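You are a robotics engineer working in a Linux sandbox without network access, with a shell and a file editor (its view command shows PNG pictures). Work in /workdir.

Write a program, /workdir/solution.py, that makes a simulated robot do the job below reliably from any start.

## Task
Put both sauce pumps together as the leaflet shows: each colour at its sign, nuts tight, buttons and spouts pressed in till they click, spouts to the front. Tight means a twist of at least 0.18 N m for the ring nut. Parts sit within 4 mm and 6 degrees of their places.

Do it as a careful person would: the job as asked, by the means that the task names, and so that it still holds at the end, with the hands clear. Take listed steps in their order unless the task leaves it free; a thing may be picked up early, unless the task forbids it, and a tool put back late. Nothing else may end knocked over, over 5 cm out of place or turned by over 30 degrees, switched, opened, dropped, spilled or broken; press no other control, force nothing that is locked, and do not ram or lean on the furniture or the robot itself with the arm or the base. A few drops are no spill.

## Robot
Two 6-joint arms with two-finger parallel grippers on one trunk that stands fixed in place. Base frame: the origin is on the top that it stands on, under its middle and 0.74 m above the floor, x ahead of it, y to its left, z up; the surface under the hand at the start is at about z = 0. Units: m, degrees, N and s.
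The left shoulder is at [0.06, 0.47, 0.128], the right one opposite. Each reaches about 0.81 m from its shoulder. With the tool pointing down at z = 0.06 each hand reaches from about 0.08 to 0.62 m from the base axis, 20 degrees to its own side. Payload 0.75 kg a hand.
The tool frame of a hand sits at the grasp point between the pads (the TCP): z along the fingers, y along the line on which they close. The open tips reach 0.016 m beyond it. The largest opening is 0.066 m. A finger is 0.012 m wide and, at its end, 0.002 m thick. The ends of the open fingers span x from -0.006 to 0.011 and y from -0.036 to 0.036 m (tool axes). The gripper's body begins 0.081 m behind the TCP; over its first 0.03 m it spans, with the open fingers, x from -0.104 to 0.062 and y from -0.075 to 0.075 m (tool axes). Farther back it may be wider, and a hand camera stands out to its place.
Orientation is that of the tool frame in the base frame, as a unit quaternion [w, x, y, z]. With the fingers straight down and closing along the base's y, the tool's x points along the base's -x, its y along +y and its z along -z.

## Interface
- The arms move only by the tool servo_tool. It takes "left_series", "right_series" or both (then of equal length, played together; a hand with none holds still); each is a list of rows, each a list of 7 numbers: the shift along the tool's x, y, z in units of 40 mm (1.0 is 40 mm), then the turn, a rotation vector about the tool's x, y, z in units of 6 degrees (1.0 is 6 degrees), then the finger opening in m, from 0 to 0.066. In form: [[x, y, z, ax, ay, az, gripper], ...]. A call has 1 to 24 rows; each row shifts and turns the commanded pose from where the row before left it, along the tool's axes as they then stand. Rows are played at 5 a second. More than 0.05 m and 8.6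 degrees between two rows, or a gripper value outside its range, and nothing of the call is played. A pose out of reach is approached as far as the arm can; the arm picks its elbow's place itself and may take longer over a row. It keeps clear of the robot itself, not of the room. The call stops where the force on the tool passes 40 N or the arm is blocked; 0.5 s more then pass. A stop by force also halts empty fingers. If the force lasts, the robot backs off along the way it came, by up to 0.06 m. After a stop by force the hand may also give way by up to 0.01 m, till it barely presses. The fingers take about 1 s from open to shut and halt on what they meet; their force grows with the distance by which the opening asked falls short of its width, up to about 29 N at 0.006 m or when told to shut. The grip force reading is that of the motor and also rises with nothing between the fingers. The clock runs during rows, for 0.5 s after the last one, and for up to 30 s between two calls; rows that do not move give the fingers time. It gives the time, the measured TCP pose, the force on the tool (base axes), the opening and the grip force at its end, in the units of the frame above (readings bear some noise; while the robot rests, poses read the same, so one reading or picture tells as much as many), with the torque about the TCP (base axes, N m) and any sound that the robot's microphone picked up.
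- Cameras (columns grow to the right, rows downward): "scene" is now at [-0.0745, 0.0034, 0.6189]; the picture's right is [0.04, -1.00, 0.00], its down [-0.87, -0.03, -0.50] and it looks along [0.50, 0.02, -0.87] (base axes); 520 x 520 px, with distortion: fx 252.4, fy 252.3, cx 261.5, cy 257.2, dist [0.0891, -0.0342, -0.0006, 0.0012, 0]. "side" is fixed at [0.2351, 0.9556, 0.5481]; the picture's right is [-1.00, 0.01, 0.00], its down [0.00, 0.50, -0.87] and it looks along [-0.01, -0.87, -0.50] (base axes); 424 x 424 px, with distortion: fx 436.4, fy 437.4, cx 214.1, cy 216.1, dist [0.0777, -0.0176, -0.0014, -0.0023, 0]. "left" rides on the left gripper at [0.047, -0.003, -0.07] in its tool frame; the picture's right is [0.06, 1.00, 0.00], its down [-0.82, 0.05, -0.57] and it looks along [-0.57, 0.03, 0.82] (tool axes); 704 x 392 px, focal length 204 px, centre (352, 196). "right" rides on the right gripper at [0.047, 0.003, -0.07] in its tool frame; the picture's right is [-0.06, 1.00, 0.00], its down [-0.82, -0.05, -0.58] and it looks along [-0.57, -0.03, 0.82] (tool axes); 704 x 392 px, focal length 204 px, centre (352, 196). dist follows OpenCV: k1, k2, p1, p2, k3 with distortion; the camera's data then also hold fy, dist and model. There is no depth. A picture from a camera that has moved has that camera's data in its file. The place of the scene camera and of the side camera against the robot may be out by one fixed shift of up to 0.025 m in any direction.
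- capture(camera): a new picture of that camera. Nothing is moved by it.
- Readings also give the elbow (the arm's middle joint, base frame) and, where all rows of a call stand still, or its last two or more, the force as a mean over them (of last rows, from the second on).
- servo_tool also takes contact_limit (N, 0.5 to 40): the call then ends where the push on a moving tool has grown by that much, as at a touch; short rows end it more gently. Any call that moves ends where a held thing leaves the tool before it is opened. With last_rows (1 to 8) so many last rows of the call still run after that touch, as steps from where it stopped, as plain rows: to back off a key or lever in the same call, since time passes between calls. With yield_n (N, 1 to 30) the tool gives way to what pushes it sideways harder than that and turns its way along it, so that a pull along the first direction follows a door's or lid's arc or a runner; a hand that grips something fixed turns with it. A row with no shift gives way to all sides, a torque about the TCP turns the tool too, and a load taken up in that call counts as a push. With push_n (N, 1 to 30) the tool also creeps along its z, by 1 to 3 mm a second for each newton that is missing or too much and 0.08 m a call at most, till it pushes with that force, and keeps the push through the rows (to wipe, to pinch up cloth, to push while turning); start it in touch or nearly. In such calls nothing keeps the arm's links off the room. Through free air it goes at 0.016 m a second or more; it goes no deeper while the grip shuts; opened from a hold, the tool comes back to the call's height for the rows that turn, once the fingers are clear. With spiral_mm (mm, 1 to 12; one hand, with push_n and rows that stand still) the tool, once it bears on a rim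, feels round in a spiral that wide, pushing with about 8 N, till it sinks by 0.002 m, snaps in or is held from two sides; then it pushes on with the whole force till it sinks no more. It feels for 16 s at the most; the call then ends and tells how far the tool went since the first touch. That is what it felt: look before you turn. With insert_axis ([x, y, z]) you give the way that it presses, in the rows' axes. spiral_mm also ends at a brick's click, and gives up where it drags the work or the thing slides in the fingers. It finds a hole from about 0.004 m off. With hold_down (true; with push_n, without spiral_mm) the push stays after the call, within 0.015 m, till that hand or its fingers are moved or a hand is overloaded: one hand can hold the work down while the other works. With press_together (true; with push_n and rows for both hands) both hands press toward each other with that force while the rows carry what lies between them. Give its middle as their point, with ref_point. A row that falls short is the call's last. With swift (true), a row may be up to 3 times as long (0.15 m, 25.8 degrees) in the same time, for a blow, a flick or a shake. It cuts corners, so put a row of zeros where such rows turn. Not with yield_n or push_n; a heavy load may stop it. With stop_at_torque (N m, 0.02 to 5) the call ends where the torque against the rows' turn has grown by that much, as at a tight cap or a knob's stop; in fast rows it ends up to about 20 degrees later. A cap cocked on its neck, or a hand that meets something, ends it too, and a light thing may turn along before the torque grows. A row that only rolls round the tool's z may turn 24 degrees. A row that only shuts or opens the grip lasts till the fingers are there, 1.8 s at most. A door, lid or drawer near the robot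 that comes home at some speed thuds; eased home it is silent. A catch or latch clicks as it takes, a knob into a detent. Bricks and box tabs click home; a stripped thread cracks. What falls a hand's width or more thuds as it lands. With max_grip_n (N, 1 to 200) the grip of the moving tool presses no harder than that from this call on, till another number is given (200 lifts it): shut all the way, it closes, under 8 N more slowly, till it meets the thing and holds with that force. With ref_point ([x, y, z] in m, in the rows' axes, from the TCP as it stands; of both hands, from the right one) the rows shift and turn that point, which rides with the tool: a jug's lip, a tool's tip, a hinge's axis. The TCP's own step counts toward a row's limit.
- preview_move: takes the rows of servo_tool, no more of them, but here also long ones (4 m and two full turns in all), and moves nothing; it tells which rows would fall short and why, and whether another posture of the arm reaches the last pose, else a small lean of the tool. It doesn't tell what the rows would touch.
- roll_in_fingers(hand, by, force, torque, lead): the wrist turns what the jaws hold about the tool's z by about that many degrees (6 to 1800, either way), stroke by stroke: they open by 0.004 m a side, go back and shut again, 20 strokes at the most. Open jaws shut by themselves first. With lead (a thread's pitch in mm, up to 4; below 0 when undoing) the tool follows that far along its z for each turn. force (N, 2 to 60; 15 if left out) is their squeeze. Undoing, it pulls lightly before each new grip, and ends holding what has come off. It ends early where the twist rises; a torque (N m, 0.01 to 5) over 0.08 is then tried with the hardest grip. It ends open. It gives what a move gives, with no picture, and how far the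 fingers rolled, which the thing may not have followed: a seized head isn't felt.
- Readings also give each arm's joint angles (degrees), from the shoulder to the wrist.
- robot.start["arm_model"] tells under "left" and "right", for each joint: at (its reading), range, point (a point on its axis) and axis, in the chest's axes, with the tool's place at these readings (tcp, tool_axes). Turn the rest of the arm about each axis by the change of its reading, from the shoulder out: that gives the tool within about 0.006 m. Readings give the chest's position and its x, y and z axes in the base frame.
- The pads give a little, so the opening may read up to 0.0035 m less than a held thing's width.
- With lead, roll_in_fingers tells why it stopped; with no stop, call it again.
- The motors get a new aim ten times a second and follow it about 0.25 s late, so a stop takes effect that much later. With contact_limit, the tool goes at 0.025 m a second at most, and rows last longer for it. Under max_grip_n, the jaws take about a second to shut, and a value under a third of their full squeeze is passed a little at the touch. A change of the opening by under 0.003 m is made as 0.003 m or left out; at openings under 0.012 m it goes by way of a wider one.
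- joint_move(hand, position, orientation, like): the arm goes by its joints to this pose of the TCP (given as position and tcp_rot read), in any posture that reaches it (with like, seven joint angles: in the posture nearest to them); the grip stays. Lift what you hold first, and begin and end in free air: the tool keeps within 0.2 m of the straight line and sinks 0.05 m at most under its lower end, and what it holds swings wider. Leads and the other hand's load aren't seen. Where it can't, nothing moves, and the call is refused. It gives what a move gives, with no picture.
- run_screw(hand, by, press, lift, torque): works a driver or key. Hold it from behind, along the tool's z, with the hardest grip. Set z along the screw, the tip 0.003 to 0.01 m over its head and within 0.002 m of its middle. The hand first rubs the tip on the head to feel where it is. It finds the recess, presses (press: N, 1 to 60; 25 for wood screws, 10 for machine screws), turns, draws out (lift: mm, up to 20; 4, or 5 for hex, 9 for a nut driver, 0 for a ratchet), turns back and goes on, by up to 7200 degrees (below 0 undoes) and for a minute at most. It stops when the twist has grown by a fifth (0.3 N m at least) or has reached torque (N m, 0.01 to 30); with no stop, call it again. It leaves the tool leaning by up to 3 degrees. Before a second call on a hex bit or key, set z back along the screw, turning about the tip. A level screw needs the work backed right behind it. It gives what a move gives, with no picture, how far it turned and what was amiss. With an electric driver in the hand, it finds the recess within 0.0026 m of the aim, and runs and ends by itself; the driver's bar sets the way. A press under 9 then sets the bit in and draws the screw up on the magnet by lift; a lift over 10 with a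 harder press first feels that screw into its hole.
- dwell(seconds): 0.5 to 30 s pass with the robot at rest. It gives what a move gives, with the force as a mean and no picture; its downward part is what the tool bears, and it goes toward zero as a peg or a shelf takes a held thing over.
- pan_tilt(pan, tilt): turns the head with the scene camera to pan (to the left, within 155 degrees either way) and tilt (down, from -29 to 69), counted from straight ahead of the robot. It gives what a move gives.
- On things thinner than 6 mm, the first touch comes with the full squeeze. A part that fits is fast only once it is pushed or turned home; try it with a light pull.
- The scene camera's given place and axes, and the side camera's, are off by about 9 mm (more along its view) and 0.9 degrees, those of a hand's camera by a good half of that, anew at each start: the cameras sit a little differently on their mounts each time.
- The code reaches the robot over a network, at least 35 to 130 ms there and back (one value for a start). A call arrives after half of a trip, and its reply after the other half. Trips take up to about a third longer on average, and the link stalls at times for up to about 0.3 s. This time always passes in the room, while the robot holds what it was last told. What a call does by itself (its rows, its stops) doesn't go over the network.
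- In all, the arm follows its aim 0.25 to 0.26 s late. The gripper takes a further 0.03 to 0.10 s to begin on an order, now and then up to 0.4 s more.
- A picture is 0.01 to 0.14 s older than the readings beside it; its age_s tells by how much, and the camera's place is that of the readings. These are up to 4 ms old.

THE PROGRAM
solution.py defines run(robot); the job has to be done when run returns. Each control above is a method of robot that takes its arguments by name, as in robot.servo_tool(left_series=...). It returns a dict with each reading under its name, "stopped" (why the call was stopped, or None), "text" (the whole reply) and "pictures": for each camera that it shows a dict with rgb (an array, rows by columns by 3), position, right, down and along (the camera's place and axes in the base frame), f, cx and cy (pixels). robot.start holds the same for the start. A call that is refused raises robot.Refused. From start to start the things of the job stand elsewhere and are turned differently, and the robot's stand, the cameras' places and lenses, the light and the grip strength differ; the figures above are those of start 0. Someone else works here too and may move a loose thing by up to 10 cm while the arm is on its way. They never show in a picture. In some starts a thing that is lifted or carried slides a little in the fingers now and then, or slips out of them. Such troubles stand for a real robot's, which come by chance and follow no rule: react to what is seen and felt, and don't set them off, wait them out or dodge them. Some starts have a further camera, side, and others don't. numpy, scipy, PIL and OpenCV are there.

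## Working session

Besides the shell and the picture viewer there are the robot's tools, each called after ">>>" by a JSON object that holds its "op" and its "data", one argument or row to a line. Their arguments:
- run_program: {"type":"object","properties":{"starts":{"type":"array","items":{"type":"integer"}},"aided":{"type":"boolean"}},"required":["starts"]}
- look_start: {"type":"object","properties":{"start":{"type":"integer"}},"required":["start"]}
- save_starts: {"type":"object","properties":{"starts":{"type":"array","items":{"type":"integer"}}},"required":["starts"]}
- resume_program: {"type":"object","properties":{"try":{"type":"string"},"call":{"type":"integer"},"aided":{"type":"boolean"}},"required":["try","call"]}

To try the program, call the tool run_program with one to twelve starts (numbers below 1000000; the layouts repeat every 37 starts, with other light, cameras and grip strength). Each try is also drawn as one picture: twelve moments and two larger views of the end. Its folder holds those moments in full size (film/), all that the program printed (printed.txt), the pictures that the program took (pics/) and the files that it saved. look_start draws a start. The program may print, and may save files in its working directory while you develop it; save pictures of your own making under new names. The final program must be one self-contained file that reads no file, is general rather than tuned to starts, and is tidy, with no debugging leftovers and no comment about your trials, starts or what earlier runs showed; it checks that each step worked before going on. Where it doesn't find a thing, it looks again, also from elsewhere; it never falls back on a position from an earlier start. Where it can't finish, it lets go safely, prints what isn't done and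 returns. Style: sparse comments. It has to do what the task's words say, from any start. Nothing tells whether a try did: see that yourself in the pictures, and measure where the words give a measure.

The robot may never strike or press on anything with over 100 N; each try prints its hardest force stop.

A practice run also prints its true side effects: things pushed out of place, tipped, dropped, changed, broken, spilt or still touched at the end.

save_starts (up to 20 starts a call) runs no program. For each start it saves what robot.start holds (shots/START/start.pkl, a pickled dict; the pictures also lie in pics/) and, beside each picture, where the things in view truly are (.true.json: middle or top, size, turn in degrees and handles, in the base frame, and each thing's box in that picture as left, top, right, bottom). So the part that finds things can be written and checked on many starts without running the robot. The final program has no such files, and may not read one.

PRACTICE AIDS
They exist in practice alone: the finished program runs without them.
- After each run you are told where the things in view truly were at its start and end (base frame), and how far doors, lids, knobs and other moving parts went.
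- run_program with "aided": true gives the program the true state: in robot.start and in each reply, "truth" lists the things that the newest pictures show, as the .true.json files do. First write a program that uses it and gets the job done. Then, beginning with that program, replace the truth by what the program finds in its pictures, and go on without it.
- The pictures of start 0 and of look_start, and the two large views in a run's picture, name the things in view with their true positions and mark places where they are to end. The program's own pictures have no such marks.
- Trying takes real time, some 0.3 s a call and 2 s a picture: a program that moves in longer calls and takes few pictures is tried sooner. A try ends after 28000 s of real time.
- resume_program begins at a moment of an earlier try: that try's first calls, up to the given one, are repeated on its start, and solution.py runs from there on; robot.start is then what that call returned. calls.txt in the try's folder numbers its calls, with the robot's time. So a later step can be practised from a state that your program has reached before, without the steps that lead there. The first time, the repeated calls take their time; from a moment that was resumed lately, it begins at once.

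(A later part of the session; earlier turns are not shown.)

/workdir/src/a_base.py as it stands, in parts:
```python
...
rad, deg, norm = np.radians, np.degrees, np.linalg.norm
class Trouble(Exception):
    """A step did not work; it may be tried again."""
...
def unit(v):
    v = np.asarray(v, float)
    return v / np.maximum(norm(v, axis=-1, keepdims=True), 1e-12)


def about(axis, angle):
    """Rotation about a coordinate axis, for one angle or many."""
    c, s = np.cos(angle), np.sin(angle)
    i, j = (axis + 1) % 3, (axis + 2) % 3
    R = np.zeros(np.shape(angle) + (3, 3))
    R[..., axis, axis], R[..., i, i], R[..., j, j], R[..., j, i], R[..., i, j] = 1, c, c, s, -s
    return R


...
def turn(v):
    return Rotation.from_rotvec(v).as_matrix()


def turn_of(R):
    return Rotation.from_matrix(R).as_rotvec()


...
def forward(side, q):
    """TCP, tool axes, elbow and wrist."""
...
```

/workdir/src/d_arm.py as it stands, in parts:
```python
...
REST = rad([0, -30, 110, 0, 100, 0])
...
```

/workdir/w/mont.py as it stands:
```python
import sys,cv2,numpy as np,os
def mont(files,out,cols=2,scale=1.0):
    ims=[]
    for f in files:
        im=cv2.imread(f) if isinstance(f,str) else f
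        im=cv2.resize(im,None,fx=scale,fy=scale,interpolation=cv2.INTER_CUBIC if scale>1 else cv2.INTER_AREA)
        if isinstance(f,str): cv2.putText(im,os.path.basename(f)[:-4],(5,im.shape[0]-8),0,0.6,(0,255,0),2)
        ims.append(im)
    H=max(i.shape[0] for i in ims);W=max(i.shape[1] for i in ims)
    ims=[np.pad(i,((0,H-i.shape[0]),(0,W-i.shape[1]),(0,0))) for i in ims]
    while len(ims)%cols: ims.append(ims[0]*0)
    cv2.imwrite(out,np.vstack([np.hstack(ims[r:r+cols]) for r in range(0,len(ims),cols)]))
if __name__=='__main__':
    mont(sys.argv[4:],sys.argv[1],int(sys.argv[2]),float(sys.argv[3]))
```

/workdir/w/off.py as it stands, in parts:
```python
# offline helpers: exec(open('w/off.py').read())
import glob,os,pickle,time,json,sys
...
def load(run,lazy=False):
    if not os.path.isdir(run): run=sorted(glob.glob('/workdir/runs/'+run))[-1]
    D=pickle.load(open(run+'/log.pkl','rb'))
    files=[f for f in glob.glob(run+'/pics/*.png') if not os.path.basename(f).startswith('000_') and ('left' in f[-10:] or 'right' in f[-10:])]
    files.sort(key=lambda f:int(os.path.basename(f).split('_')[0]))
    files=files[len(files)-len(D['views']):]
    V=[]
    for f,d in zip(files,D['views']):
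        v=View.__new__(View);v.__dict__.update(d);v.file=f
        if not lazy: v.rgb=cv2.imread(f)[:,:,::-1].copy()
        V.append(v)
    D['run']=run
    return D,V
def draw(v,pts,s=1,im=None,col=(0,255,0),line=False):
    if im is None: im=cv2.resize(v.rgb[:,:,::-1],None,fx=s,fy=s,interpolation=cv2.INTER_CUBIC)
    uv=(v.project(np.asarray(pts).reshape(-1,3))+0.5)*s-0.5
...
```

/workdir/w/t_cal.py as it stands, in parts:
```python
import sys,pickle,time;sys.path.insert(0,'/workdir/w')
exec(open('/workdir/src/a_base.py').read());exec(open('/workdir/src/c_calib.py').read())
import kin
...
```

View /workdir/w/a.png

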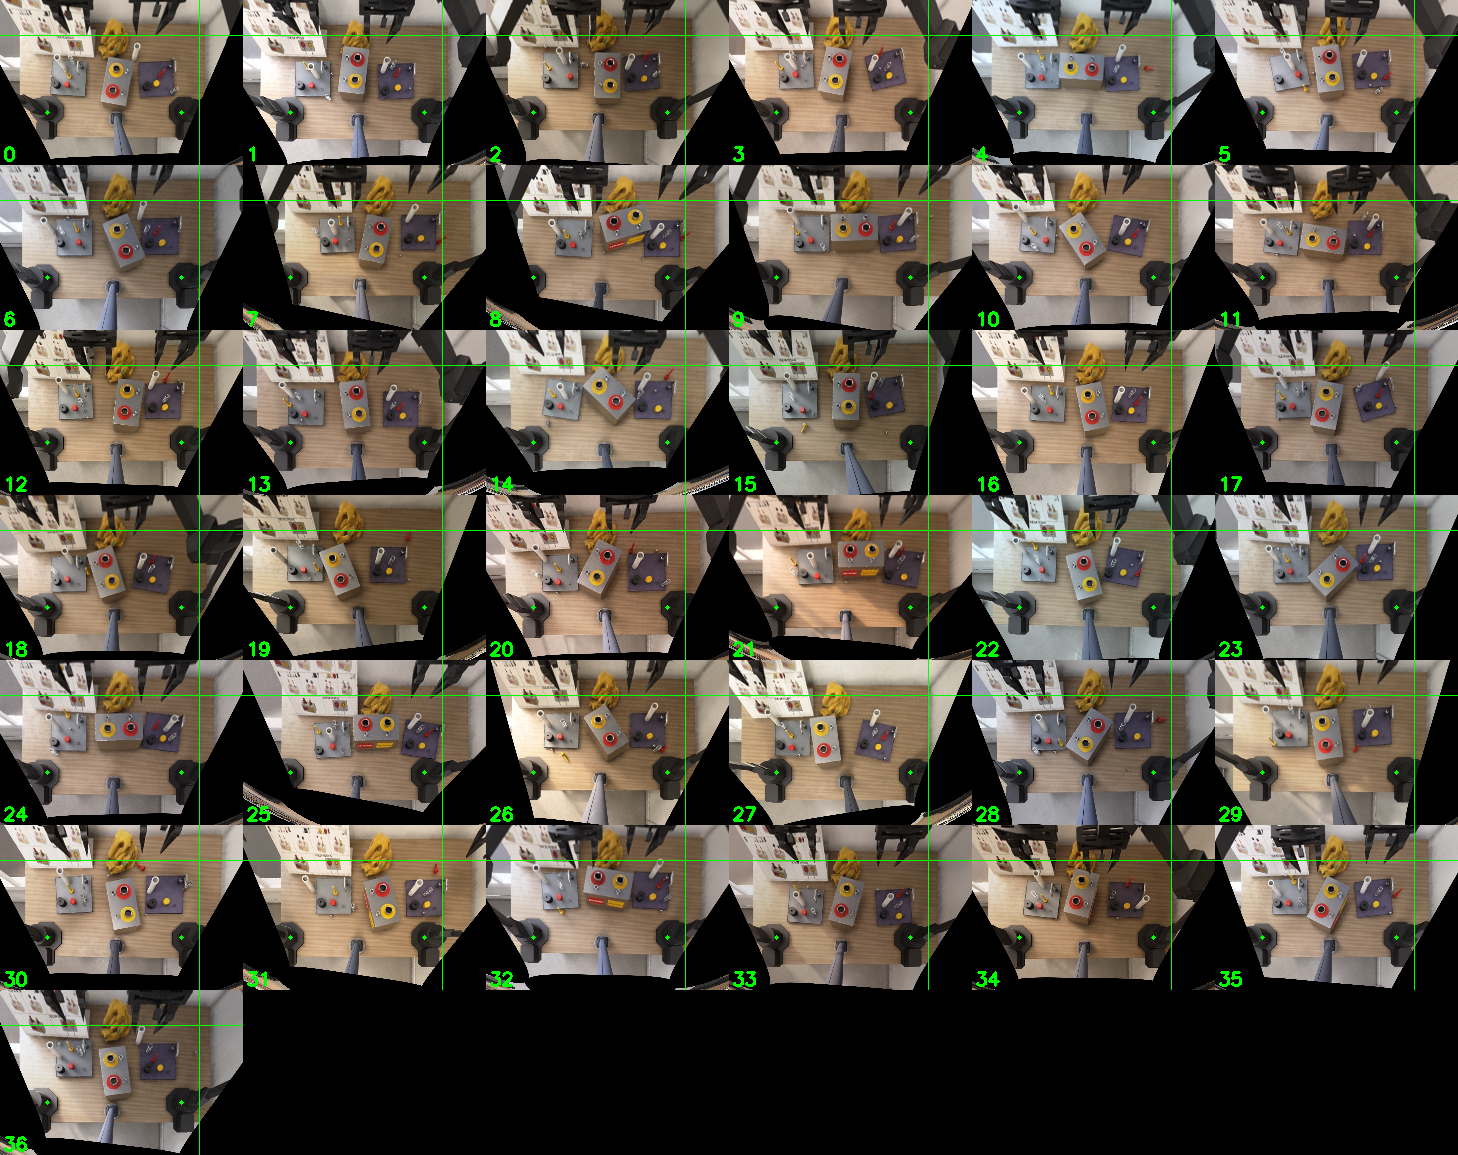

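```bash
cd /workdir; export OMP_NUM_THREADS=1
cat > src/c_calib.py <<'E'
# ---------------------------------------------------------------- pictures and calibration

# Corners of a finger's two sections: x, distance outward from the pad, z.
FINGER = [np.array([[-2, 0, 16.5], [10, 0, 16.5], [-2, 2, 16.5], [10, 2, 16.5],
                    [-19, 7, -38], [22, 7, -38], [-19, 24, -38], [22, 24, -38]]) / 1000,
          np.array([[-19, 7, -38], [22, 7, -38], [-19, 24, -38], [22, 24, -38], [30, 9, -47], [30, 31, -47],
                    [32, 32, -58], [-25, 10, -58], [32, 10, -58]]) / 1000]


def pick(image, uv):
    """The image's values at pixel positions of any shape."""
    flat = uv.reshape(-1, 2).astype(np.float32)
    grid = np.resize(flat, (-(-len(flat) // 512), 512, 2)) if len(flat) else np.zeros((1, 1, 2), np.float32)
    values = cv2.remap(image, grid, None, cv2.INTER_LINEAR)
    return values.reshape(-1, *image.shape[2:])[:len(flat)].reshape(uv.shape[:-1] + image.shape[2:])


def blur(image, sigma):
    return cv2.GaussianBlur(image, (0, 0), sigma)


class View:
    """A hand camera's picture with the place from which it was taken."""

    def __init__(self, picture, side, q, opening):
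        self.rgb = np.ascontiguousarray(picture['rgb'], np.uint8)
        self.side, self.q, self.opening = side, q, opening
        self.f = float(picture['f'])
        self.centre = np.array([picture['cx'] - 0.5, picture['cy'] - 0.5])
        u, _, w = np.linalg.svd(np.array([picture['right'], picture['down'], picture['along']], float).T)
        self.told = np.array(picture['position'], float), u @ w
        self.place(np.zeros(15))

    def placed(self, errors):
        """True camera and tool poses, given the errors of the joints' zeros, the camera's mount and the arm's foot."""
        p0, R0 = forward(self.side, self.q)[:2]
        p1, R1 = forward(self.side, self.q + errors[:6])[:2]
        p1, D = p1 + errors[12:], R1 @ R0.T
        return p1 + D @ (self.told[0] - p0) + R1 @ errors[6:9], D @ self.told[1] @ turn(errors[9:12]), (p1, R1)

    def place(self, errors):
        self.C, self.R, self.hand = self.placed(errors)
        self.free = self.free_mask(2)

    def project(self, points):
        P = (points - self.C) @ self.R
        return self.f * P[..., :2] / np.maximum(P[..., 2:], 0.004) + self.centre

    def free_mask(self, margin):
        """1 where the picture shows the room and not the hand's own fingers."""
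        mask = np.ones(self.rgb.shape[:2], np.uint8)
        for sign, corners in itertools.product((-1, 1), FINGER):
            corners = (corners + [0, self.opening / 2, 0]) * [1, sign, 1]
            uv = self.project(self.hand[0] + corners @ self.hand[1].T)
            cv2.fillConvexPoly(mask, cv2.convexHull(np.round(uv).astype(np.int32)), 0)
        mask[[0, -1]] = mask[:, [0, -1]] = 0
        return cv2.erode(mask, np.ones((2 * margin + 1,) * 2, np.uint8))

    @functools.cached_property
    def tone(self):
        return blur(np.sqrt(self.rgb.astype(np.float32) + 4), 0.6)

    @functools.cached_property
    def gradients(self):
        """Edge direction as a doubled angle, and edge strength, in units of the picture's grain."""
        gx, gy = (cv2.Scharr(self.tone, -1, *d, scale=1 / 32) for d in ((1, 0), (0, 1)))
        xx, yy, xy = (gx * gx).sum(2), (gy * gy).sum(2), (gx * gy).sum(2)
        return np.dstack([xx - yy, 2 * xy, xx + yy]) / np.float32(0.015 + 4 * np.median(xx + yy))

    @functools.cached_property
    def lines(self):
        g = self.gradients
        return blur(g[..., :2] / (g[..., 2:] + 1), 0.8)

    @functools.cached_property
    def looks(self):
        """How well each pixel suits each finish, from 0 to 1."""
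        r, g, b = np.moveaxis(blur(self.rgb.astype(np.float32), 0.8) + 6, 2, 0)
        light = (r + g + b) / 3
        around = cv2.blur(light, (81, 81))
        grey = ramp(np.minimum(np.minimum(r, g), b) / np.maximum(np.maximum(r, g), b), 0.6, 0.75)
        looks = {'red': ramp(r / np.maximum(g, b), 1.45, 1.9),
                 'yellow': ramp(g / b, 1.65, 2.1) * ramp(g / r, 0.55, 0.68),
                 'wood': ramp(r / b, 1.15, 1.3) * ramp(b / g, 0.45, 0.55) * ramp(g / b, 1.0, 1.1),
                 'black': ramp(around / light, 0.9, 1.3) * grey,
                 'ivory': ramp(light / around, 0.8, 1.15) * grey,
                 'chrome': ramp(blur(np.minimum(self.gradients[..., 2], 30), 1.5), 1, 8)}
        return {finish: np.uint8(255 * share) for finish, share in looks.items()}


def ramp(x, low, high):
    return np.clip((x - low) / (high - low), 0, 1)


def match_features(views):
    """Pixel pairs that show the same spot: view numbers a, b and the pixels in each."""
    sift = cv2.SIFT_create(1500, contrastThreshold=0.012)
    found = []
    for v in views:
        keys, d = sift.detectAndCompute(cv2.cvtColor(v.rgb, cv2.COLOR_RGB2GRAY), v.free_mask(14))
        d = np.zeros((0, 128), np.float32) if d is None else d
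        found.append((np.array([k.pt for k in keys]).reshape(-1, 2) - 0.25,
                      np.sqrt(d / (d.sum(1, keepdims=True) + 1e-6))))
    pairs = []
    for a, b in itertools.combinations(range(len(views)), 2):
        (ua, da), (ub, db) = found[a], found[b]
        if min(len(ua), len(ub)) < 10:
            continue
        alike = da @ db.T
        own, best = np.arange(len(ua)), alike.argmax(1)
        first, mutual = alike[own, best], alike.argmax(0)[best] == own
        alike[own, best] = 0
        keep = mutual & (1 - first < 0.75 ** 2 * (1 - alike.max(1)))
        if keep.sum() >= 6:
            pairs.append(np.c_[np.tile([a, b], (keep.sum(), 1)), ua[keep], ub[best[keep]]])
    if not pairs:
        raise Trouble('the pictures have nothing in common')
    pairs = np.vstack(pairs)
    return pairs[:, 0].astype(int), pairs[:, 1].astype(int), pairs[:, 2:4], pairs[:, 4:]


ERROR_SPREAD = np.r_[rad([1, 0.6, 0.6, 3, 3, 3]), 0.006, 0.003, 0.007, rad([0.4] * 3), 0.003, 0.003, 0.002]
READING_NOISE = np.r_[[0.0002] * 3, rad([0.035] * 3)]


def calibrate(views, pairs):
    """Fits both arms' errors so that the rays of matched pixels meet.

    Places the views and returns the errors by side and the points that were seen."""
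    ia, ib, ua, ub = pairs
    n, m, f = len(views), len(ERROR_SPREAD), views[0].f
    la, lb = (unit(np.c_[(u - views[0].centre) / f, np.ones(len(u))]) for u in (ua, ub))
    errors, noise = np.zeros((2, m)), np.zeros((n, 6))
    prior = 1 / np.r_[np.tile(ERROR_SPREAD, 2), np.tile(READING_NOISE, n)] ** 2
    columns = np.c_[ia[:, None] * 6 + np.arange(6), ib[:, None] * 6 + np.arange(6)]
    crowd = np.bincount(ia * n + ib)[ia * n + ib]
    chain = np.c_[np.zeros((6 * n, 2 * m)), np.eye(6 * n)]
    for rounds, scale in enumerate(np.r_[np.geomspace(25, 0.6, 16), [0.5] * 8]):
        for i, v in enumerate(views):
            k = int(v.side < 0)
            C, R, _ = v.placed(errors[k])
            for j in range(m if rounds % 6 == 0 else 0):
                C1, R1, _ = v.placed(errors[k] + 1e-5 * np.eye(m)[j])
                chain[6 * i:6 * i + 6, m * k + j] = np.r_[C1 - C, turn_of(R1 @ R.T)] / 1e-5
            v.C, v.R = C + noise[i, :3], turn(noise[i, 3:]) @ R
        Cs, Rs = np.array([v.C for v in views]), np.array([v.R for v in views])
        a, b = np.einsum('nij,nj->ni', Rs[ia], la), np.einsum('nij,nj->ni', Rs[ib], lb)
        t, ab = Cs[ib] - Cs[ia], np.cross(a, b)
        bt, ta = np.cross(b, t), np.cross(t, a)
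        spread = np.sqrt(dot(bt, bt) * la[:, 2] ** 2 + dot(ta, ta) * lb[:, 2] ** 2) / f + 1e-9
        miss, sine2 = dot(t, ab) / spread, dot(ab, ab) + 1e-9
        far_a, far_b = -dot(bt, ab) / sine2, dot(ta, ab) / sine2
        valid = (far_a > 0.06) & (far_b > 0.06) & (norm(t, axis=1) > 0.03)
        weight = valid / (1 + (miss / scale) ** 2) ** 2 / scale ** 2 / (1 + crowd / 100)
        by_t = ab - t * (dot(t, ab) / np.maximum(dot(t, t), 1e-9))[:, None]
        J = np.c_[-by_t, np.cross(a, bt), by_t, np.cross(b, ta)] / spread[:, None]
        J = sparse.csr_matrix((J.ravel(), columns.ravel(), np.arange(len(J) + 1) * 12), (len(J), 6 * n))
        H = chain.T @ (J.T @ sparse.diags(weight) @ J).toarray() @ chain + np.diag(prior)
        x = np.r_[errors.ravel(), noise.ravel()]
        x = x - np.linalg.solve(H, chain.T @ (J.T @ (weight * miss)) + prior * x)
        errors, noise = x[:2 * m].reshape(2, m), x[2 * m:].reshape(n, 6)
    for v in views:
        v.place(errors[int(v.side < 0)])
    good = valid & (np.abs(miss) < 0.7) & (sine2 > 0.03)
    points = (Cs[ia] + a * far_a[:, None] + Cs[ib] + b * far_b[:, None])[good] / 2
    return {1: errors[0], -1: errors[1]}, points


E
python3 - <<'E'
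s=open('src/a_base.py').read()
s=s.replace('''def about(axis''','''def dot(a, b):
    return (a * b).sum(-1)


def about(axis''')
open('src/a_base.py','w').write(s)
s=open('w/off.py').read()
s=s.replace("        V.append(v)\n","        V.append(v)\n        if not lazy and not hasattr(v,'free'):\n            if not hasattr(v,'hand') or getattr(v,'tag','')=='grip': v.other=getattr(v,'hand',None);v.hand=forward(v.side,v.q)[:2];C,R=v.C,v.R;v.C,v.R=v.told;v.free=v.free_mask(8);v.C,v.R=C,R\n            else: v.free=v.free_mask(2)\n")
s+='''
def loadcal(run):
    D,V=load(run);f=D['run']+'/cal.pkl'
    if not os.path.exists(f):
        S=[v for v in V if not hasattr(v,'tag')][:34]
        for v in S: v.place(np.zeros(15))
        pickle.dump(calibrate(S,match_features(S)),open(f,'wb'))
    D['E'],D['X']=pickle.load(open(f,'rb'))
    for v in V: v.place(D['E'][v.side])
    D['start']=int(D['run'].split('start')[-1]);return D,V
'''
open('w/off.py','w').write(s)
E
cat > w/t1.py <<'E'
exec(open('w/off.py').read())
ims=[]
for run in sorted(glob.glob('runs/009_*'))+['runs/007_start0','runs/007_start28']:
    t=time.time();D,V=loadcal(run);X=D['X'];m=(abs(X[:,2])<.006)&(X[:,0]>.1)&(X[:,0]<.55)&(abs(X[:,1])<.55)
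    print(D['start'],'%.1fs'%(time.time()-t),len(X),'z0 %.1f n%d'%(np.median(X[m,2])*1000,m.sum()),*[f"{deg(e[:6]).round(1)} {(e[6:9]*1000).round(1)} {(e[12:]*1000).round(1)}" for e in D['E'].values()])
    if len(ims)<6 or '007' in run:
        for v in ([V[0]] if '009' in run else [V[-2],V[-4],V[-8]]):
            im=v.rgb[:,:,::-1].copy();im[cv2.morphologyEx(v.free,cv2.MORPH_GRADIENT,np.ones((2,2)))>0]=(0,255,0);ims.append(im)
mont(ims,'w/a.png',3,.66)
E
python3 w/t1.py
```

```text
14 3.0s 1197 z0 -0.4 n239 [-0.7 -0.2  0.3  0.8  0.5 -2.8] [-0.1 -1.2  3.8] [ 0.1  0.8 -0.1] [-0.6  0.1  0.3  3.2 -1.4  0.2] [-6.5  4.8  5.4] [-0.1 -0.8  0.1]
15 2.9s 1745 z0 0.0 n247 [ 0.5  0.2 -0.3 -1.7  0.6 -0.5] [-6.  -0.5 10.6] [ 0.6 -0.7 -0.3] [ 1.6  0.2  0.2 -4.7 -1.  -3.3] [2.  1.2 2.7] [-0.6  0.7  0.3]
19 3.2s 1770 z0 -0.3 n227 [-0.8  0.1 -0.1  2.4 -0.6 -1.2] [-7.9  1.2  9. ] [-0.8  1.7  0.8] [-2.3 -0.  -0.5  5.9  1.5 -1.3] [-0.8  4.  -3.2] [ 0.8 -1.7 -0.8]
2 2.5s 1542 z0 1.2 n299 [-0.4 -0.2  0.1 -1.   1.5  3.3] [ 4.2 -1.6  0.5] [ 0.8 -1.2  0.3] [ 1.   0.  -0.4 -1.  -2.1 -1.7] [-1.4 -3.5 -5. ] [-0.8  1.2 -0.3]
21 3.0s 2384 z0 0.4 n320 [-0.4 -0.1 -0.5  0.3  2.1 -0.9] [-0.5 -2.9 -3.7] [ 0.7  0.7 -1.1] [ 0.9  0.2  0.1 -1.6 -0.9 -3.4] [ 7.5 -0.9 -2.7] [-0.7 -0.7  1.1]
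26 2.6s 1685 z0 0.3 n280 [-0.8 -0.1 -0.2  3.3  0.  -0.5] [ 0.9 -3.4 -3.5] [-0.2  1.5  0.4] [-1.2 -0.2  0.1  2.4  0.6 -2.1] [-5.8 -4.6  0. ] [ 0.2 -1.5 -0.4]
29 3.0s 1706 z0 -0.0 n239 [-0.3 -0.   0.   1.  -0.5 -0.3] [ 0.8  2.2 -5.6] [0.6 0.2 0.3] [ 0.8  0.1 -0.1 -2.8  0.3 -0.2] [1.8 0.5 2.9] [-0.6 -0.2 -0.3]
31 2.9s 1610 z0 0.2 n245 [-0.   0.1  0.2 -0.8  1.7  3.5] [ 1.3 -3.3  1.2] [-0.1 -1.2  0.7] [-0.3 -0.2  0.   1.2  1.3  0.9] [-1.6  6.9 -0.3] [ 0.1  1.2 -0.7]
34 2.9s 1264 z0 1.9 n202 [ 0.3 -0.5  0.1 -1.2 -0.1 -1.4] [ 0.3  4.5 -0.7] [ 0.3 -1.5 -0.2] [ 0.9 -0.  -0.4 -2.8  0.  -0.5] [-2.3  2.1 -1.5] [-0.3  1.5  0.2]
4 2.6s 1548 z0 0.5 n302 [-0.4  0.   0.3  0.6 -1.8 -2. ] [-3.7 -2.4  4.9] [ 1.1 -0.1  2.7] [ 1.6  0.1 -0.7 -4.3 -1.9  3.7] [-0.7 -0.4  4.1] [-1.1  0.1 -2.7]
5 2.8s 1847 z0 -0.9 n253 [-0.   0.1  0.1  1.4 -0.4 -4.9] [ 1.   0.2 -1.9] [-0.2  0.2  0.5] [-0.5  0.2 -0.   0.2  1.   3.5] [ 2.9 -2.2 -2.7] [ 0.2 -0.2 -0.5]
8 3.3s 1909 z0 0.4 n245 [-0.7 -0.1 -0.1  1.3  0.6 -1.4] [ 3.6 -1.2 -4.6] [ 0.7 -0.7  0.6] [ 0.6 -0.2 -0.  -1.1 -0.8  2.4] [-7.9 -0.4  7.8] [-0.7  0.7 -0.6]
0 3.4s 1592 z0 0.6 n156 [ 1.4  0.3  0.2 -4.5  0.6  0.1] [ 3.5 -2.   1.8] [-0.6 -0.6 -0.3] [ 0.3  0.5 -0.4 -0.9  1.4  2.1] [-6.6  1.8 12. ] [0.6 0.6 0.3]
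28 3.0s 1007 z0 -0.7 n245 [-0.5  0.2 -0.1  2.5  1.3  1.2] [-8.7  3.7 -3.6] [-0.6  1.8 -0. ] [-1.6 -0.   0.2  3.4  2.8  0.9] [ 7.3 -1.3 -9.3] [ 0.6 -1.8  0. ]
```

View /workdir/w/a.png

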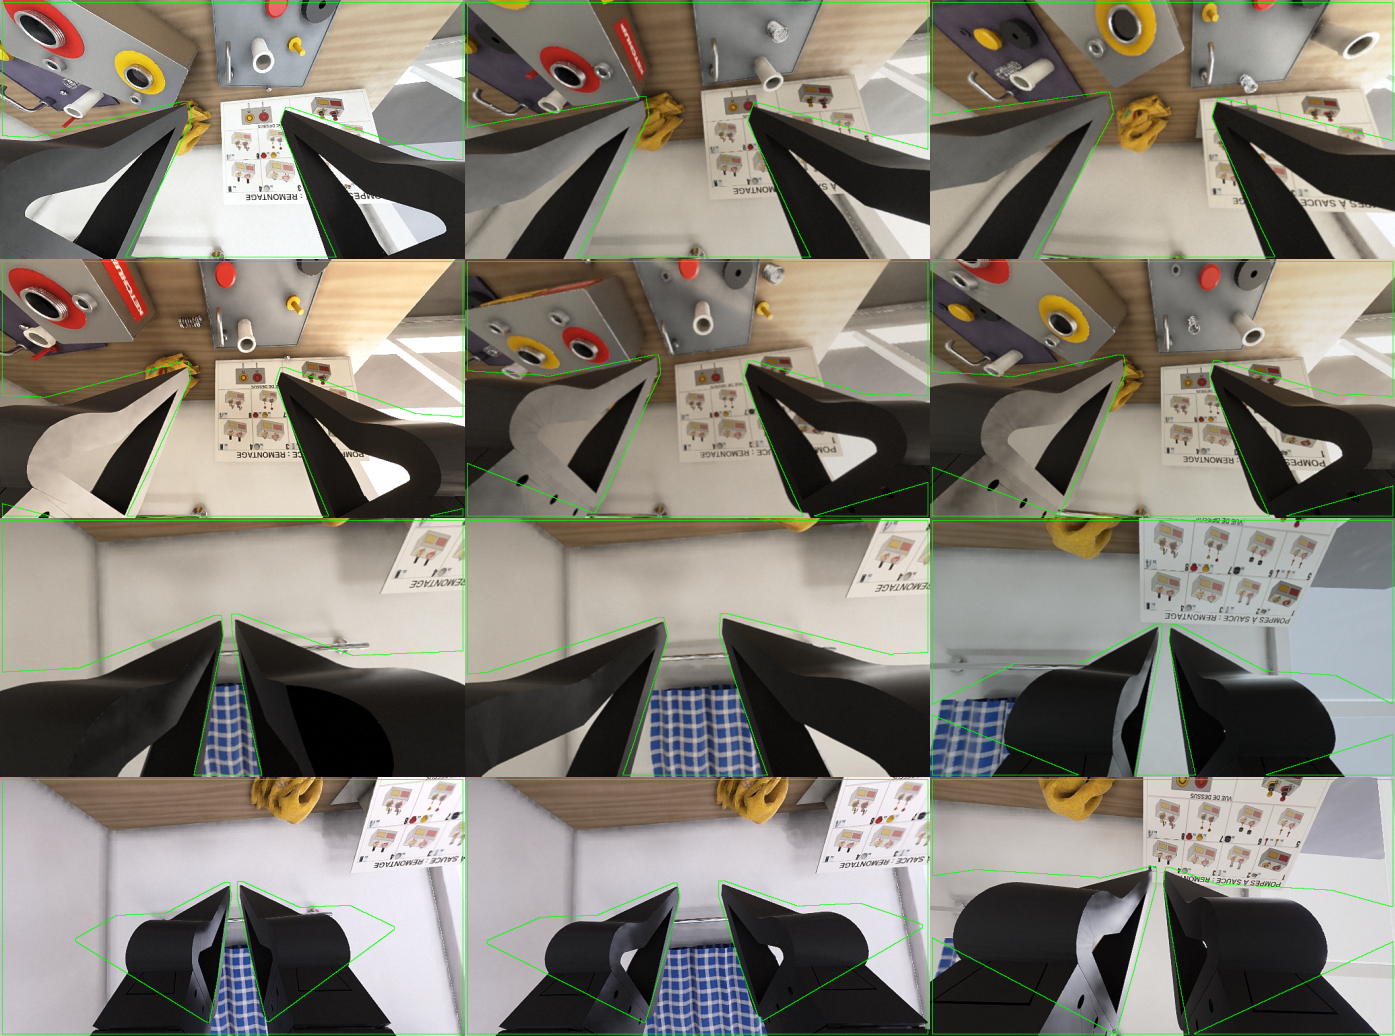

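```bash
cd /workdir && ls && ls src w
```

```text
__pycache__
pics
runs
shots
solution.py
src
start0
w
src:
a_base.py
c_calib.py
d_arm.py

w:
a.png
b.png
ba.py
ba2.py
build.sh
c.png
cover.py
dev.py
e_ctl.py
e_geo.py
e_survey.py
fit1.py
kin.py
mont.py
o0.txt
o1.txt
off.py
ov.py
ov0.png
ov1.png
ov2.png
ov3.png
t1.py
t2.py
t3.py
t_cal.py
tab.py
```

```bash
cd /workdir && cat src/a_base.py src/c_calib.py
```

```text
"""Puts two sauce pumps together with a two-armed robot."""
import functools
import itertools

import cv2
import numpy as np
from scipy import ndimage, sparse
from scipy.optimize import least_squares
from scipy.spatial.transform import Rotation

SIDE = {'left': 1, 'right': -1}
UP = np.array([0.0, 0.0, 1.0])
OPEN = 0.066
rad, deg, norm = np.radians, np.degrees, np.linalg.norm


class Trouble(Exception):
    """A step did not work; it may be tried again."""


# ---------------------------------------------------------------- geometry

def unit(v):
    v = np.asarray(v, float)
    return v / np.maximum(norm(v, axis=-1, keepdims=True), 1e-12)


def dot(a, b):
    return (a * b).sum(-1)


def about(axis, angle):
    """Rotation about a coordinate axis, for one angle or many."""
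    c, s = np.cos(angle), np.sin(angle)
    i, j = (axis + 1) % 3, (axis + 2) % 3
    R = np.zeros(np.shape(angle) + (3, 3))
    R[..., axis, axis], R[..., i, i], R[..., j, j], R[..., j, i], R[..., i, j] = 1, c, c, s, -s
    return R


rx, ry, rz = (functools.partial(about, axis) for axis in range(3))


def turn(v):
    return Rotation.from_rotvec(v).as_matrix()


def turn_of(R):
    return Rotation.from_matrix(R).as_rotvec()


def swing(a, b):
    """The shortest rotation that takes direction a to direction b."""
    n = np.cross(a, b)
    return turn(unit(n) * np.arctan2(norm(n), np.dot(a, b)))


def between(a, b):
    return deg(np.arctan2(norm(np.cross(a, b)), np.dot(a, b)))


def wrap(a):
    return (a + np.pi) % (2 * np.pi) - np.pi


def hand_down(yaw, pitch=0.0, lean=0.0):
    """Tool axes: fingers down, pitched toward the heading yaw, leaned sideways (degrees)."""
    return rz(rad(yaw)) @ ry(-rad(pitch)) @ np.diag([-1.0, 1.0, -1.0]) @ rx(rad(lean))


# ---------------------------------------------------------------- kinematics

UPPER_ARM = np.array([0.0595, 0.0, 0.3])
FOREARM, HAND = 0.3, 0.1998
JOINT_LOW = rad([-110, -33, 26, -150, 12, -168])
JOINT_HIGH = rad([125, 63, 158, 150, 120, 168])


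def shoulder(side):
    return np.array([0.06, 0.47 * side, 0.128])


def forward(side, q):
    """TCP, tool axes, elbow and wrist."""
    q = np.moveaxis(q, -1, 0)
    R = rz(-side * q[0]) @ ry(q[1])
    elbow = shoulder(side) + R @ UPPER_ARM
    R = R @ ry(q[2])
    wrist = elbow + FOREARM * R[..., 2]
    R = R @ rz(-side * q[3]) @ ry(q[4]) @ rz(-side * q[5])
    return wrist + HAND * R[..., 2], R, elbow, wrist


def inverse(side, p, R, slack=0.0):
    """Joint angles with the elbow up; NaN where the pose is out of reach."""
    x, y, z = np.moveaxis(p - HAND * R[..., 2] - shoulder(side), -1, 0)
    a, b, d = norm(UPPER_ARM), FOREARM, np.sqrt(x * x + y * y + z * z)
    bend, heading = np.arctan2(UPPER_ARM[0], UPPER_ARM[2]), np.arctan2(y, x)
    q1 = np.arccos(z / d) - np.arccos(np.clip((a * a + d * d - b * b) / (2 * a * d), -1, 1)) - bend
    q2 = np.pi - np.arccos(np.clip((a * a + b * b - d * d) / (2 * a * b), -1, 1)) + bend
    M = np.swapaxes(rz(heading) @ ry(q1 + q2), -1, -2) @ R
    q = np.stack([-side * heading, q1, q2, -side * np.arctan2(M[..., 1, 2], M[..., 0, 2]),
                  np.arccos(np.clip(M[..., 2, 2], -1, 1)), -side * np.arctan2(M[..., 2, 1], -M[..., 2, 0])], -1)
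    within = ((q > JOINT_LOW - slack) & (q < JOINT_HIGH + slack)).all(-1) & (np.hypot(x, y) > 0.12)
    return np.where(within[..., None], q, np.nan)


# ---------------------------------------------------------------- pictures and calibration

# Corners of a finger's two sections: x, distance outward from the pad, z.
FINGER = [np.array([[-2, 0, 16.5], [10, 0, 16.5], [-2, 2, 16.5], [10, 2, 16.5],
                    [-19, 7, -38], [22, 7, -38], [-19, 24, -38], [22, 24, -38]]) / 1000,
          np.array([[-19, 7, -38], [22, 7, -38], [-19, 24, -38], [22, 24, -38], [30, 9, -47], [30, 31, -47],
                    [32, 32, -58], [-25, 10, -58], [32, 10, -58]]) / 1000]


def pick(image, uv):
    """The image's values at pixel positions of any shape."""
    flat = uv.reshape(-1, 2).astype(np.float32)
    grid = np.resize(flat, (-(-len(flat) // 512), 512, 2)) if len(flat) else np.zeros((1, 1, 2), np.float32)
    values = cv2.remap(image, grid, None, cv2.INTER_LINEAR)
    return values.reshape(-1, *image.shape[2:])[:len(flat)].reshape(uv.shape[:-1] + image.shape[2:])


def blur(image, sigma):
    return cv2.GaussianBlur(image, (0, 0), sigma)


class View:
    """A hand camera's picture with the place from which it was taken."""

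    def __init__(self, picture, side, q, opening):
        self.rgb = np.ascontiguousarray(picture['rgb'], np.uint8)
        self.side, self.q, self.opening = side, q, opening
        self.f = float(picture['f'])
        self.centre = np.array([picture['cx'] - 0.5, picture['cy'] - 0.5])
        u, _, w = np.linalg.svd(np.array([picture['right'], picture['down'], picture['along']], float).T)
        self.told = np.array(picture['position'], float), u @ w
        self.place(np.zeros(15))

    def placed(self, errors):
        """True camera and tool poses, given the errors of the joints' zeros, the camera's mount and the arm's foot."""
        p0, R0 = forward(self.side, self.q)[:2]
        p1, R1 = forward(self.side, self.q + errors[:6])[:2]
        p1, D = p1 + errors[12:], R1 @ R0.T
        return p1 + D @ (self.told[0] - p0) + R1 @ errors[6:9], D @ self.told[1] @ turn(errors[9:12]), (p1, R1)

    def place(self, errors):
        self.C, self.R, self.hand = self.placed(errors)
        self.free = self.free_mask(2)

    def project(self, points):
        P = (points - self.C) @ self.R
        return self.f * P[..., :2] / np.maximum(P[..., 2:], 0.004) + self.centre

    def free_mask(self, margin):
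        """1 where the picture shows the room and not the hand's own fingers."""
        mask = np.ones(self.rgb.shape[:2], np.uint8)
        for sign, corners in itertools.product((-1, 1), FINGER):
            corners = (corners + [0, self.opening / 2, 0]) * [1, sign, 1]
            uv = self.project(self.hand[0] + corners @ self.hand[1].T)
            cv2.fillConvexPoly(mask, cv2.convexHull(np.round(uv).astype(np.int32)), 0)
        mask[[0, -1]] = mask[:, [0, -1]] = 0
        return cv2.erode(mask, np.ones((2 * margin + 1,) * 2, np.uint8))

    def tone(self):
        return blur(np.sqrt(self.rgb.astype(np.float32) + 4), 0.6)

    def gradients(self):
        """Edge direction as a doubled angle, and edge strength, in units of the picture's grain."""
        gx, gy = (cv2.Scharr(self.tone, -1, *d, scale=1 / 32) for d in ((1, 0), (0, 1)))
        xx, yy, xy = (gx * gx).sum(2), (gy * gy).sum(2), (gx * gy).sum(2)
        return np.dstack([xx - yy, 2 * xy, xx + yy]) / np.float32(0.015 + 4 * np.median(xx + yy))

    def lines(self):
        g = self.gradients
        return blur(g[..., :2] / (g[..., 2:] + 1), 0.8)

    def looks(self):
        """How well each pixel suits each finish, from 0 to 1."""
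        r, g, b = np.moveaxis(blur(self.rgb.astype(np.float32), 0.8) + 6, 2, 0)
        light = (r + g + b) / 3
        around = cv2.blur(light, (81, 81))
        grey = ramp(np.minimum(np.minimum(r, g), b) / np.maximum(np.maximum(r, g), b), 0.6, 0.75)
        looks = {'red': ramp(r / np.maximum(g, b), 1.45, 1.9),
                 'yellow': ramp(g / b, 1.65, 2.1) * ramp(g / r, 0.55, 0.68),
                 'wood': ramp(r / b, 1.15, 1.3) * ramp(b / g, 0.45, 0.55) * ramp(g / b, 1.0, 1.1),
                 'black': ramp(around / light, 0.9, 1.3) * grey,
                 'ivory': ramp(light / around, 0.8, 1.15) * grey,
                 'chrome': ramp(blur(np.minimum(self.gradients[..., 2], 30), 1.5), 1, 8)}
        return {finish: np.uint8(255 * share) for finish, share in looks.items()}


def ramp(x, low, high):
    return np.clip((x - low) / (high - low), 0, 1)


def match_features(views):
    """Pixel pairs that show the same spot: view numbers a, b and the pixels in each."""
    sift = cv2.SIFT_create(1500, contrastThreshold=0.012)
    found = []
    for v in views:
        keys, d = sift.detectAndCompute(cv2.cvtColor(v.rgb, cv2.COLOR_RGB2GRAY), v.free_mask(14))
        d = np.zeros((0, 128), np.float32) if d is None else d
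        found.append((np.array([k.pt for k in keys]).reshape(-1, 2) - 0.25,
                      np.sqrt(d / (d.sum(1, keepdims=True) + 1e-6))))
    pairs = []
    for a, b in itertools.combinations(range(len(views)), 2):
        (ua, da), (ub, db) = found[a], found[b]
        if min(len(ua), len(ub)) < 10:
            continue
        alike = da @ db.T
        own, best = np.arange(len(ua)), alike.argmax(1)
        first, mutual = alike[own, best], alike.argmax(0)[best] == own
        alike[own, best] = 0
        keep = mutual & (1 - first < 0.75 ** 2 * (1 - alike.max(1)))
        if keep.sum() >= 6:
            pairs.append(np.c_[np.tile([a, b], (keep.sum(), 1)), ua[keep], ub[best[keep]]])
    if not pairs:
        raise Trouble('the pictures have nothing in common')
    pairs = np.vstack(pairs)
    return pairs[:, 0].astype(int), pairs[:, 1].astype(int), pairs[:, 2:4], pairs[:, 4:]


ERROR_SPREAD = np.r_[rad([1, 0.6, 0.6, 3, 3, 3]), 0.006, 0.003, 0.007, rad([0.4] * 3), 0.003, 0.003, 0.002]
READING_NOISE = np.r_[[0.0002] * 3, rad([0.035] * 3)]


def calibrate(views, pairs):
    """Fits both arms' errors so that the rays of matched pixels meet.

    Places the views and returns the errors by side and the points that were seen."""
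    ia, ib, ua, ub = pairs
    n, m, f = len(views), len(ERROR_SPREAD), views[0].f
    la, lb = (unit(np.c_[(u - views[0].centre) / f, np.ones(len(u))]) for u in (ua, ub))
    errors, noise = np.zeros((2, m)), np.zeros((n, 6))
    prior = 1 / np.r_[np.tile(ERROR_SPREAD, 2), np.tile(READING_NOISE, n)] ** 2
    columns = np.c_[ia[:, None] * 6 + np.arange(6), ib[:, None] * 6 + np.arange(6)]
    crowd = np.bincount(ia * n + ib)[ia * n + ib]
    chain = np.c_[np.zeros((6 * n, 2 * m)), np.eye(6 * n)]
    for rounds, scale in enumerate(np.r_[np.geomspace(25, 0.6, 16), [0.5] * 8]):
        for i, v in enumerate(views):
            k = int(v.side < 0)
            C, R, _ = v.placed(errors[k])
            for j in range(m if rounds % 6 == 0 else 0):
                C1, R1, _ = v.placed(errors[k] + 1e-5 * np.eye(m)[j])
                chain[6 * i:6 * i + 6, m * k + j] = np.r_[C1 - C, turn_of(R1 @ R.T)] / 1e-5
            v.C, v.R = C + noise[i, :3], turn(noise[i, 3:]) @ R
        Cs, Rs = np.array([v.C for v in views]), np.array([v.R for v in views])
        a, b = np.einsum('nij,nj->ni', Rs[ia], la), np.einsum('nij,nj->ni', Rs[ib], lb)
        t, ab = Cs[ib] - Cs[ia], np.cross(a, b)
        bt, ta = np.cross(b, t), np.cross(t, a)
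        spread = np.sqrt(dot(bt, bt) * la[:, 2] ** 2 + dot(ta, ta) * lb[:, 2] ** 2) / f + 1e-9
        miss, sine2 = dot(t, ab) / spread, dot(ab, ab) + 1e-9
        far_a, far_b = -dot(bt, ab) / sine2, dot(ta, ab) / sine2
        valid = (far_a > 0.06) & (far_b > 0.06) & (norm(t, axis=1) > 0.03)
        weight = valid / (1 + (miss / scale) ** 2) ** 2 / scale ** 2 / (1 + crowd / 100)
        by_t = ab - t * (dot(t, ab) / np.maximum(dot(t, t), 1e-9))[:, None]
        J = np.c_[-by_t, np.cross(a, bt), by_t, np.cross(b, ta)] / spread[:, None]
        J = sparse.csr_matrix((J.ravel(), columns.ravel(), np.arange(len(J) + 1) * 12), (len(J), 6 * n))
        H = chain.T @ (J.T @ sparse.diags(weight) @ J).toarray() @ chain + np.diag(prior)
        x = np.r_[errors.ravel(), noise.ravel()]
        x = x - np.linalg.solve(H, chain.T @ (J.T @ (weight * miss)) + prior * x)
        errors, noise = x[:2 * m].reshape(2, m), x[2 * m:].reshape(n, 6)
    for v in views:
        v.place(errors[int(v.side < 0)])
    good = valid & (np.abs(miss) < 0.7) & (sine2 > 0.03)
    points = (Cs[ia] + a * far_a[:, None] + Cs[ib] + b * far_b[:, None])[good] / 2
    return {1: errors[0], -1: errors[1]}, points
```

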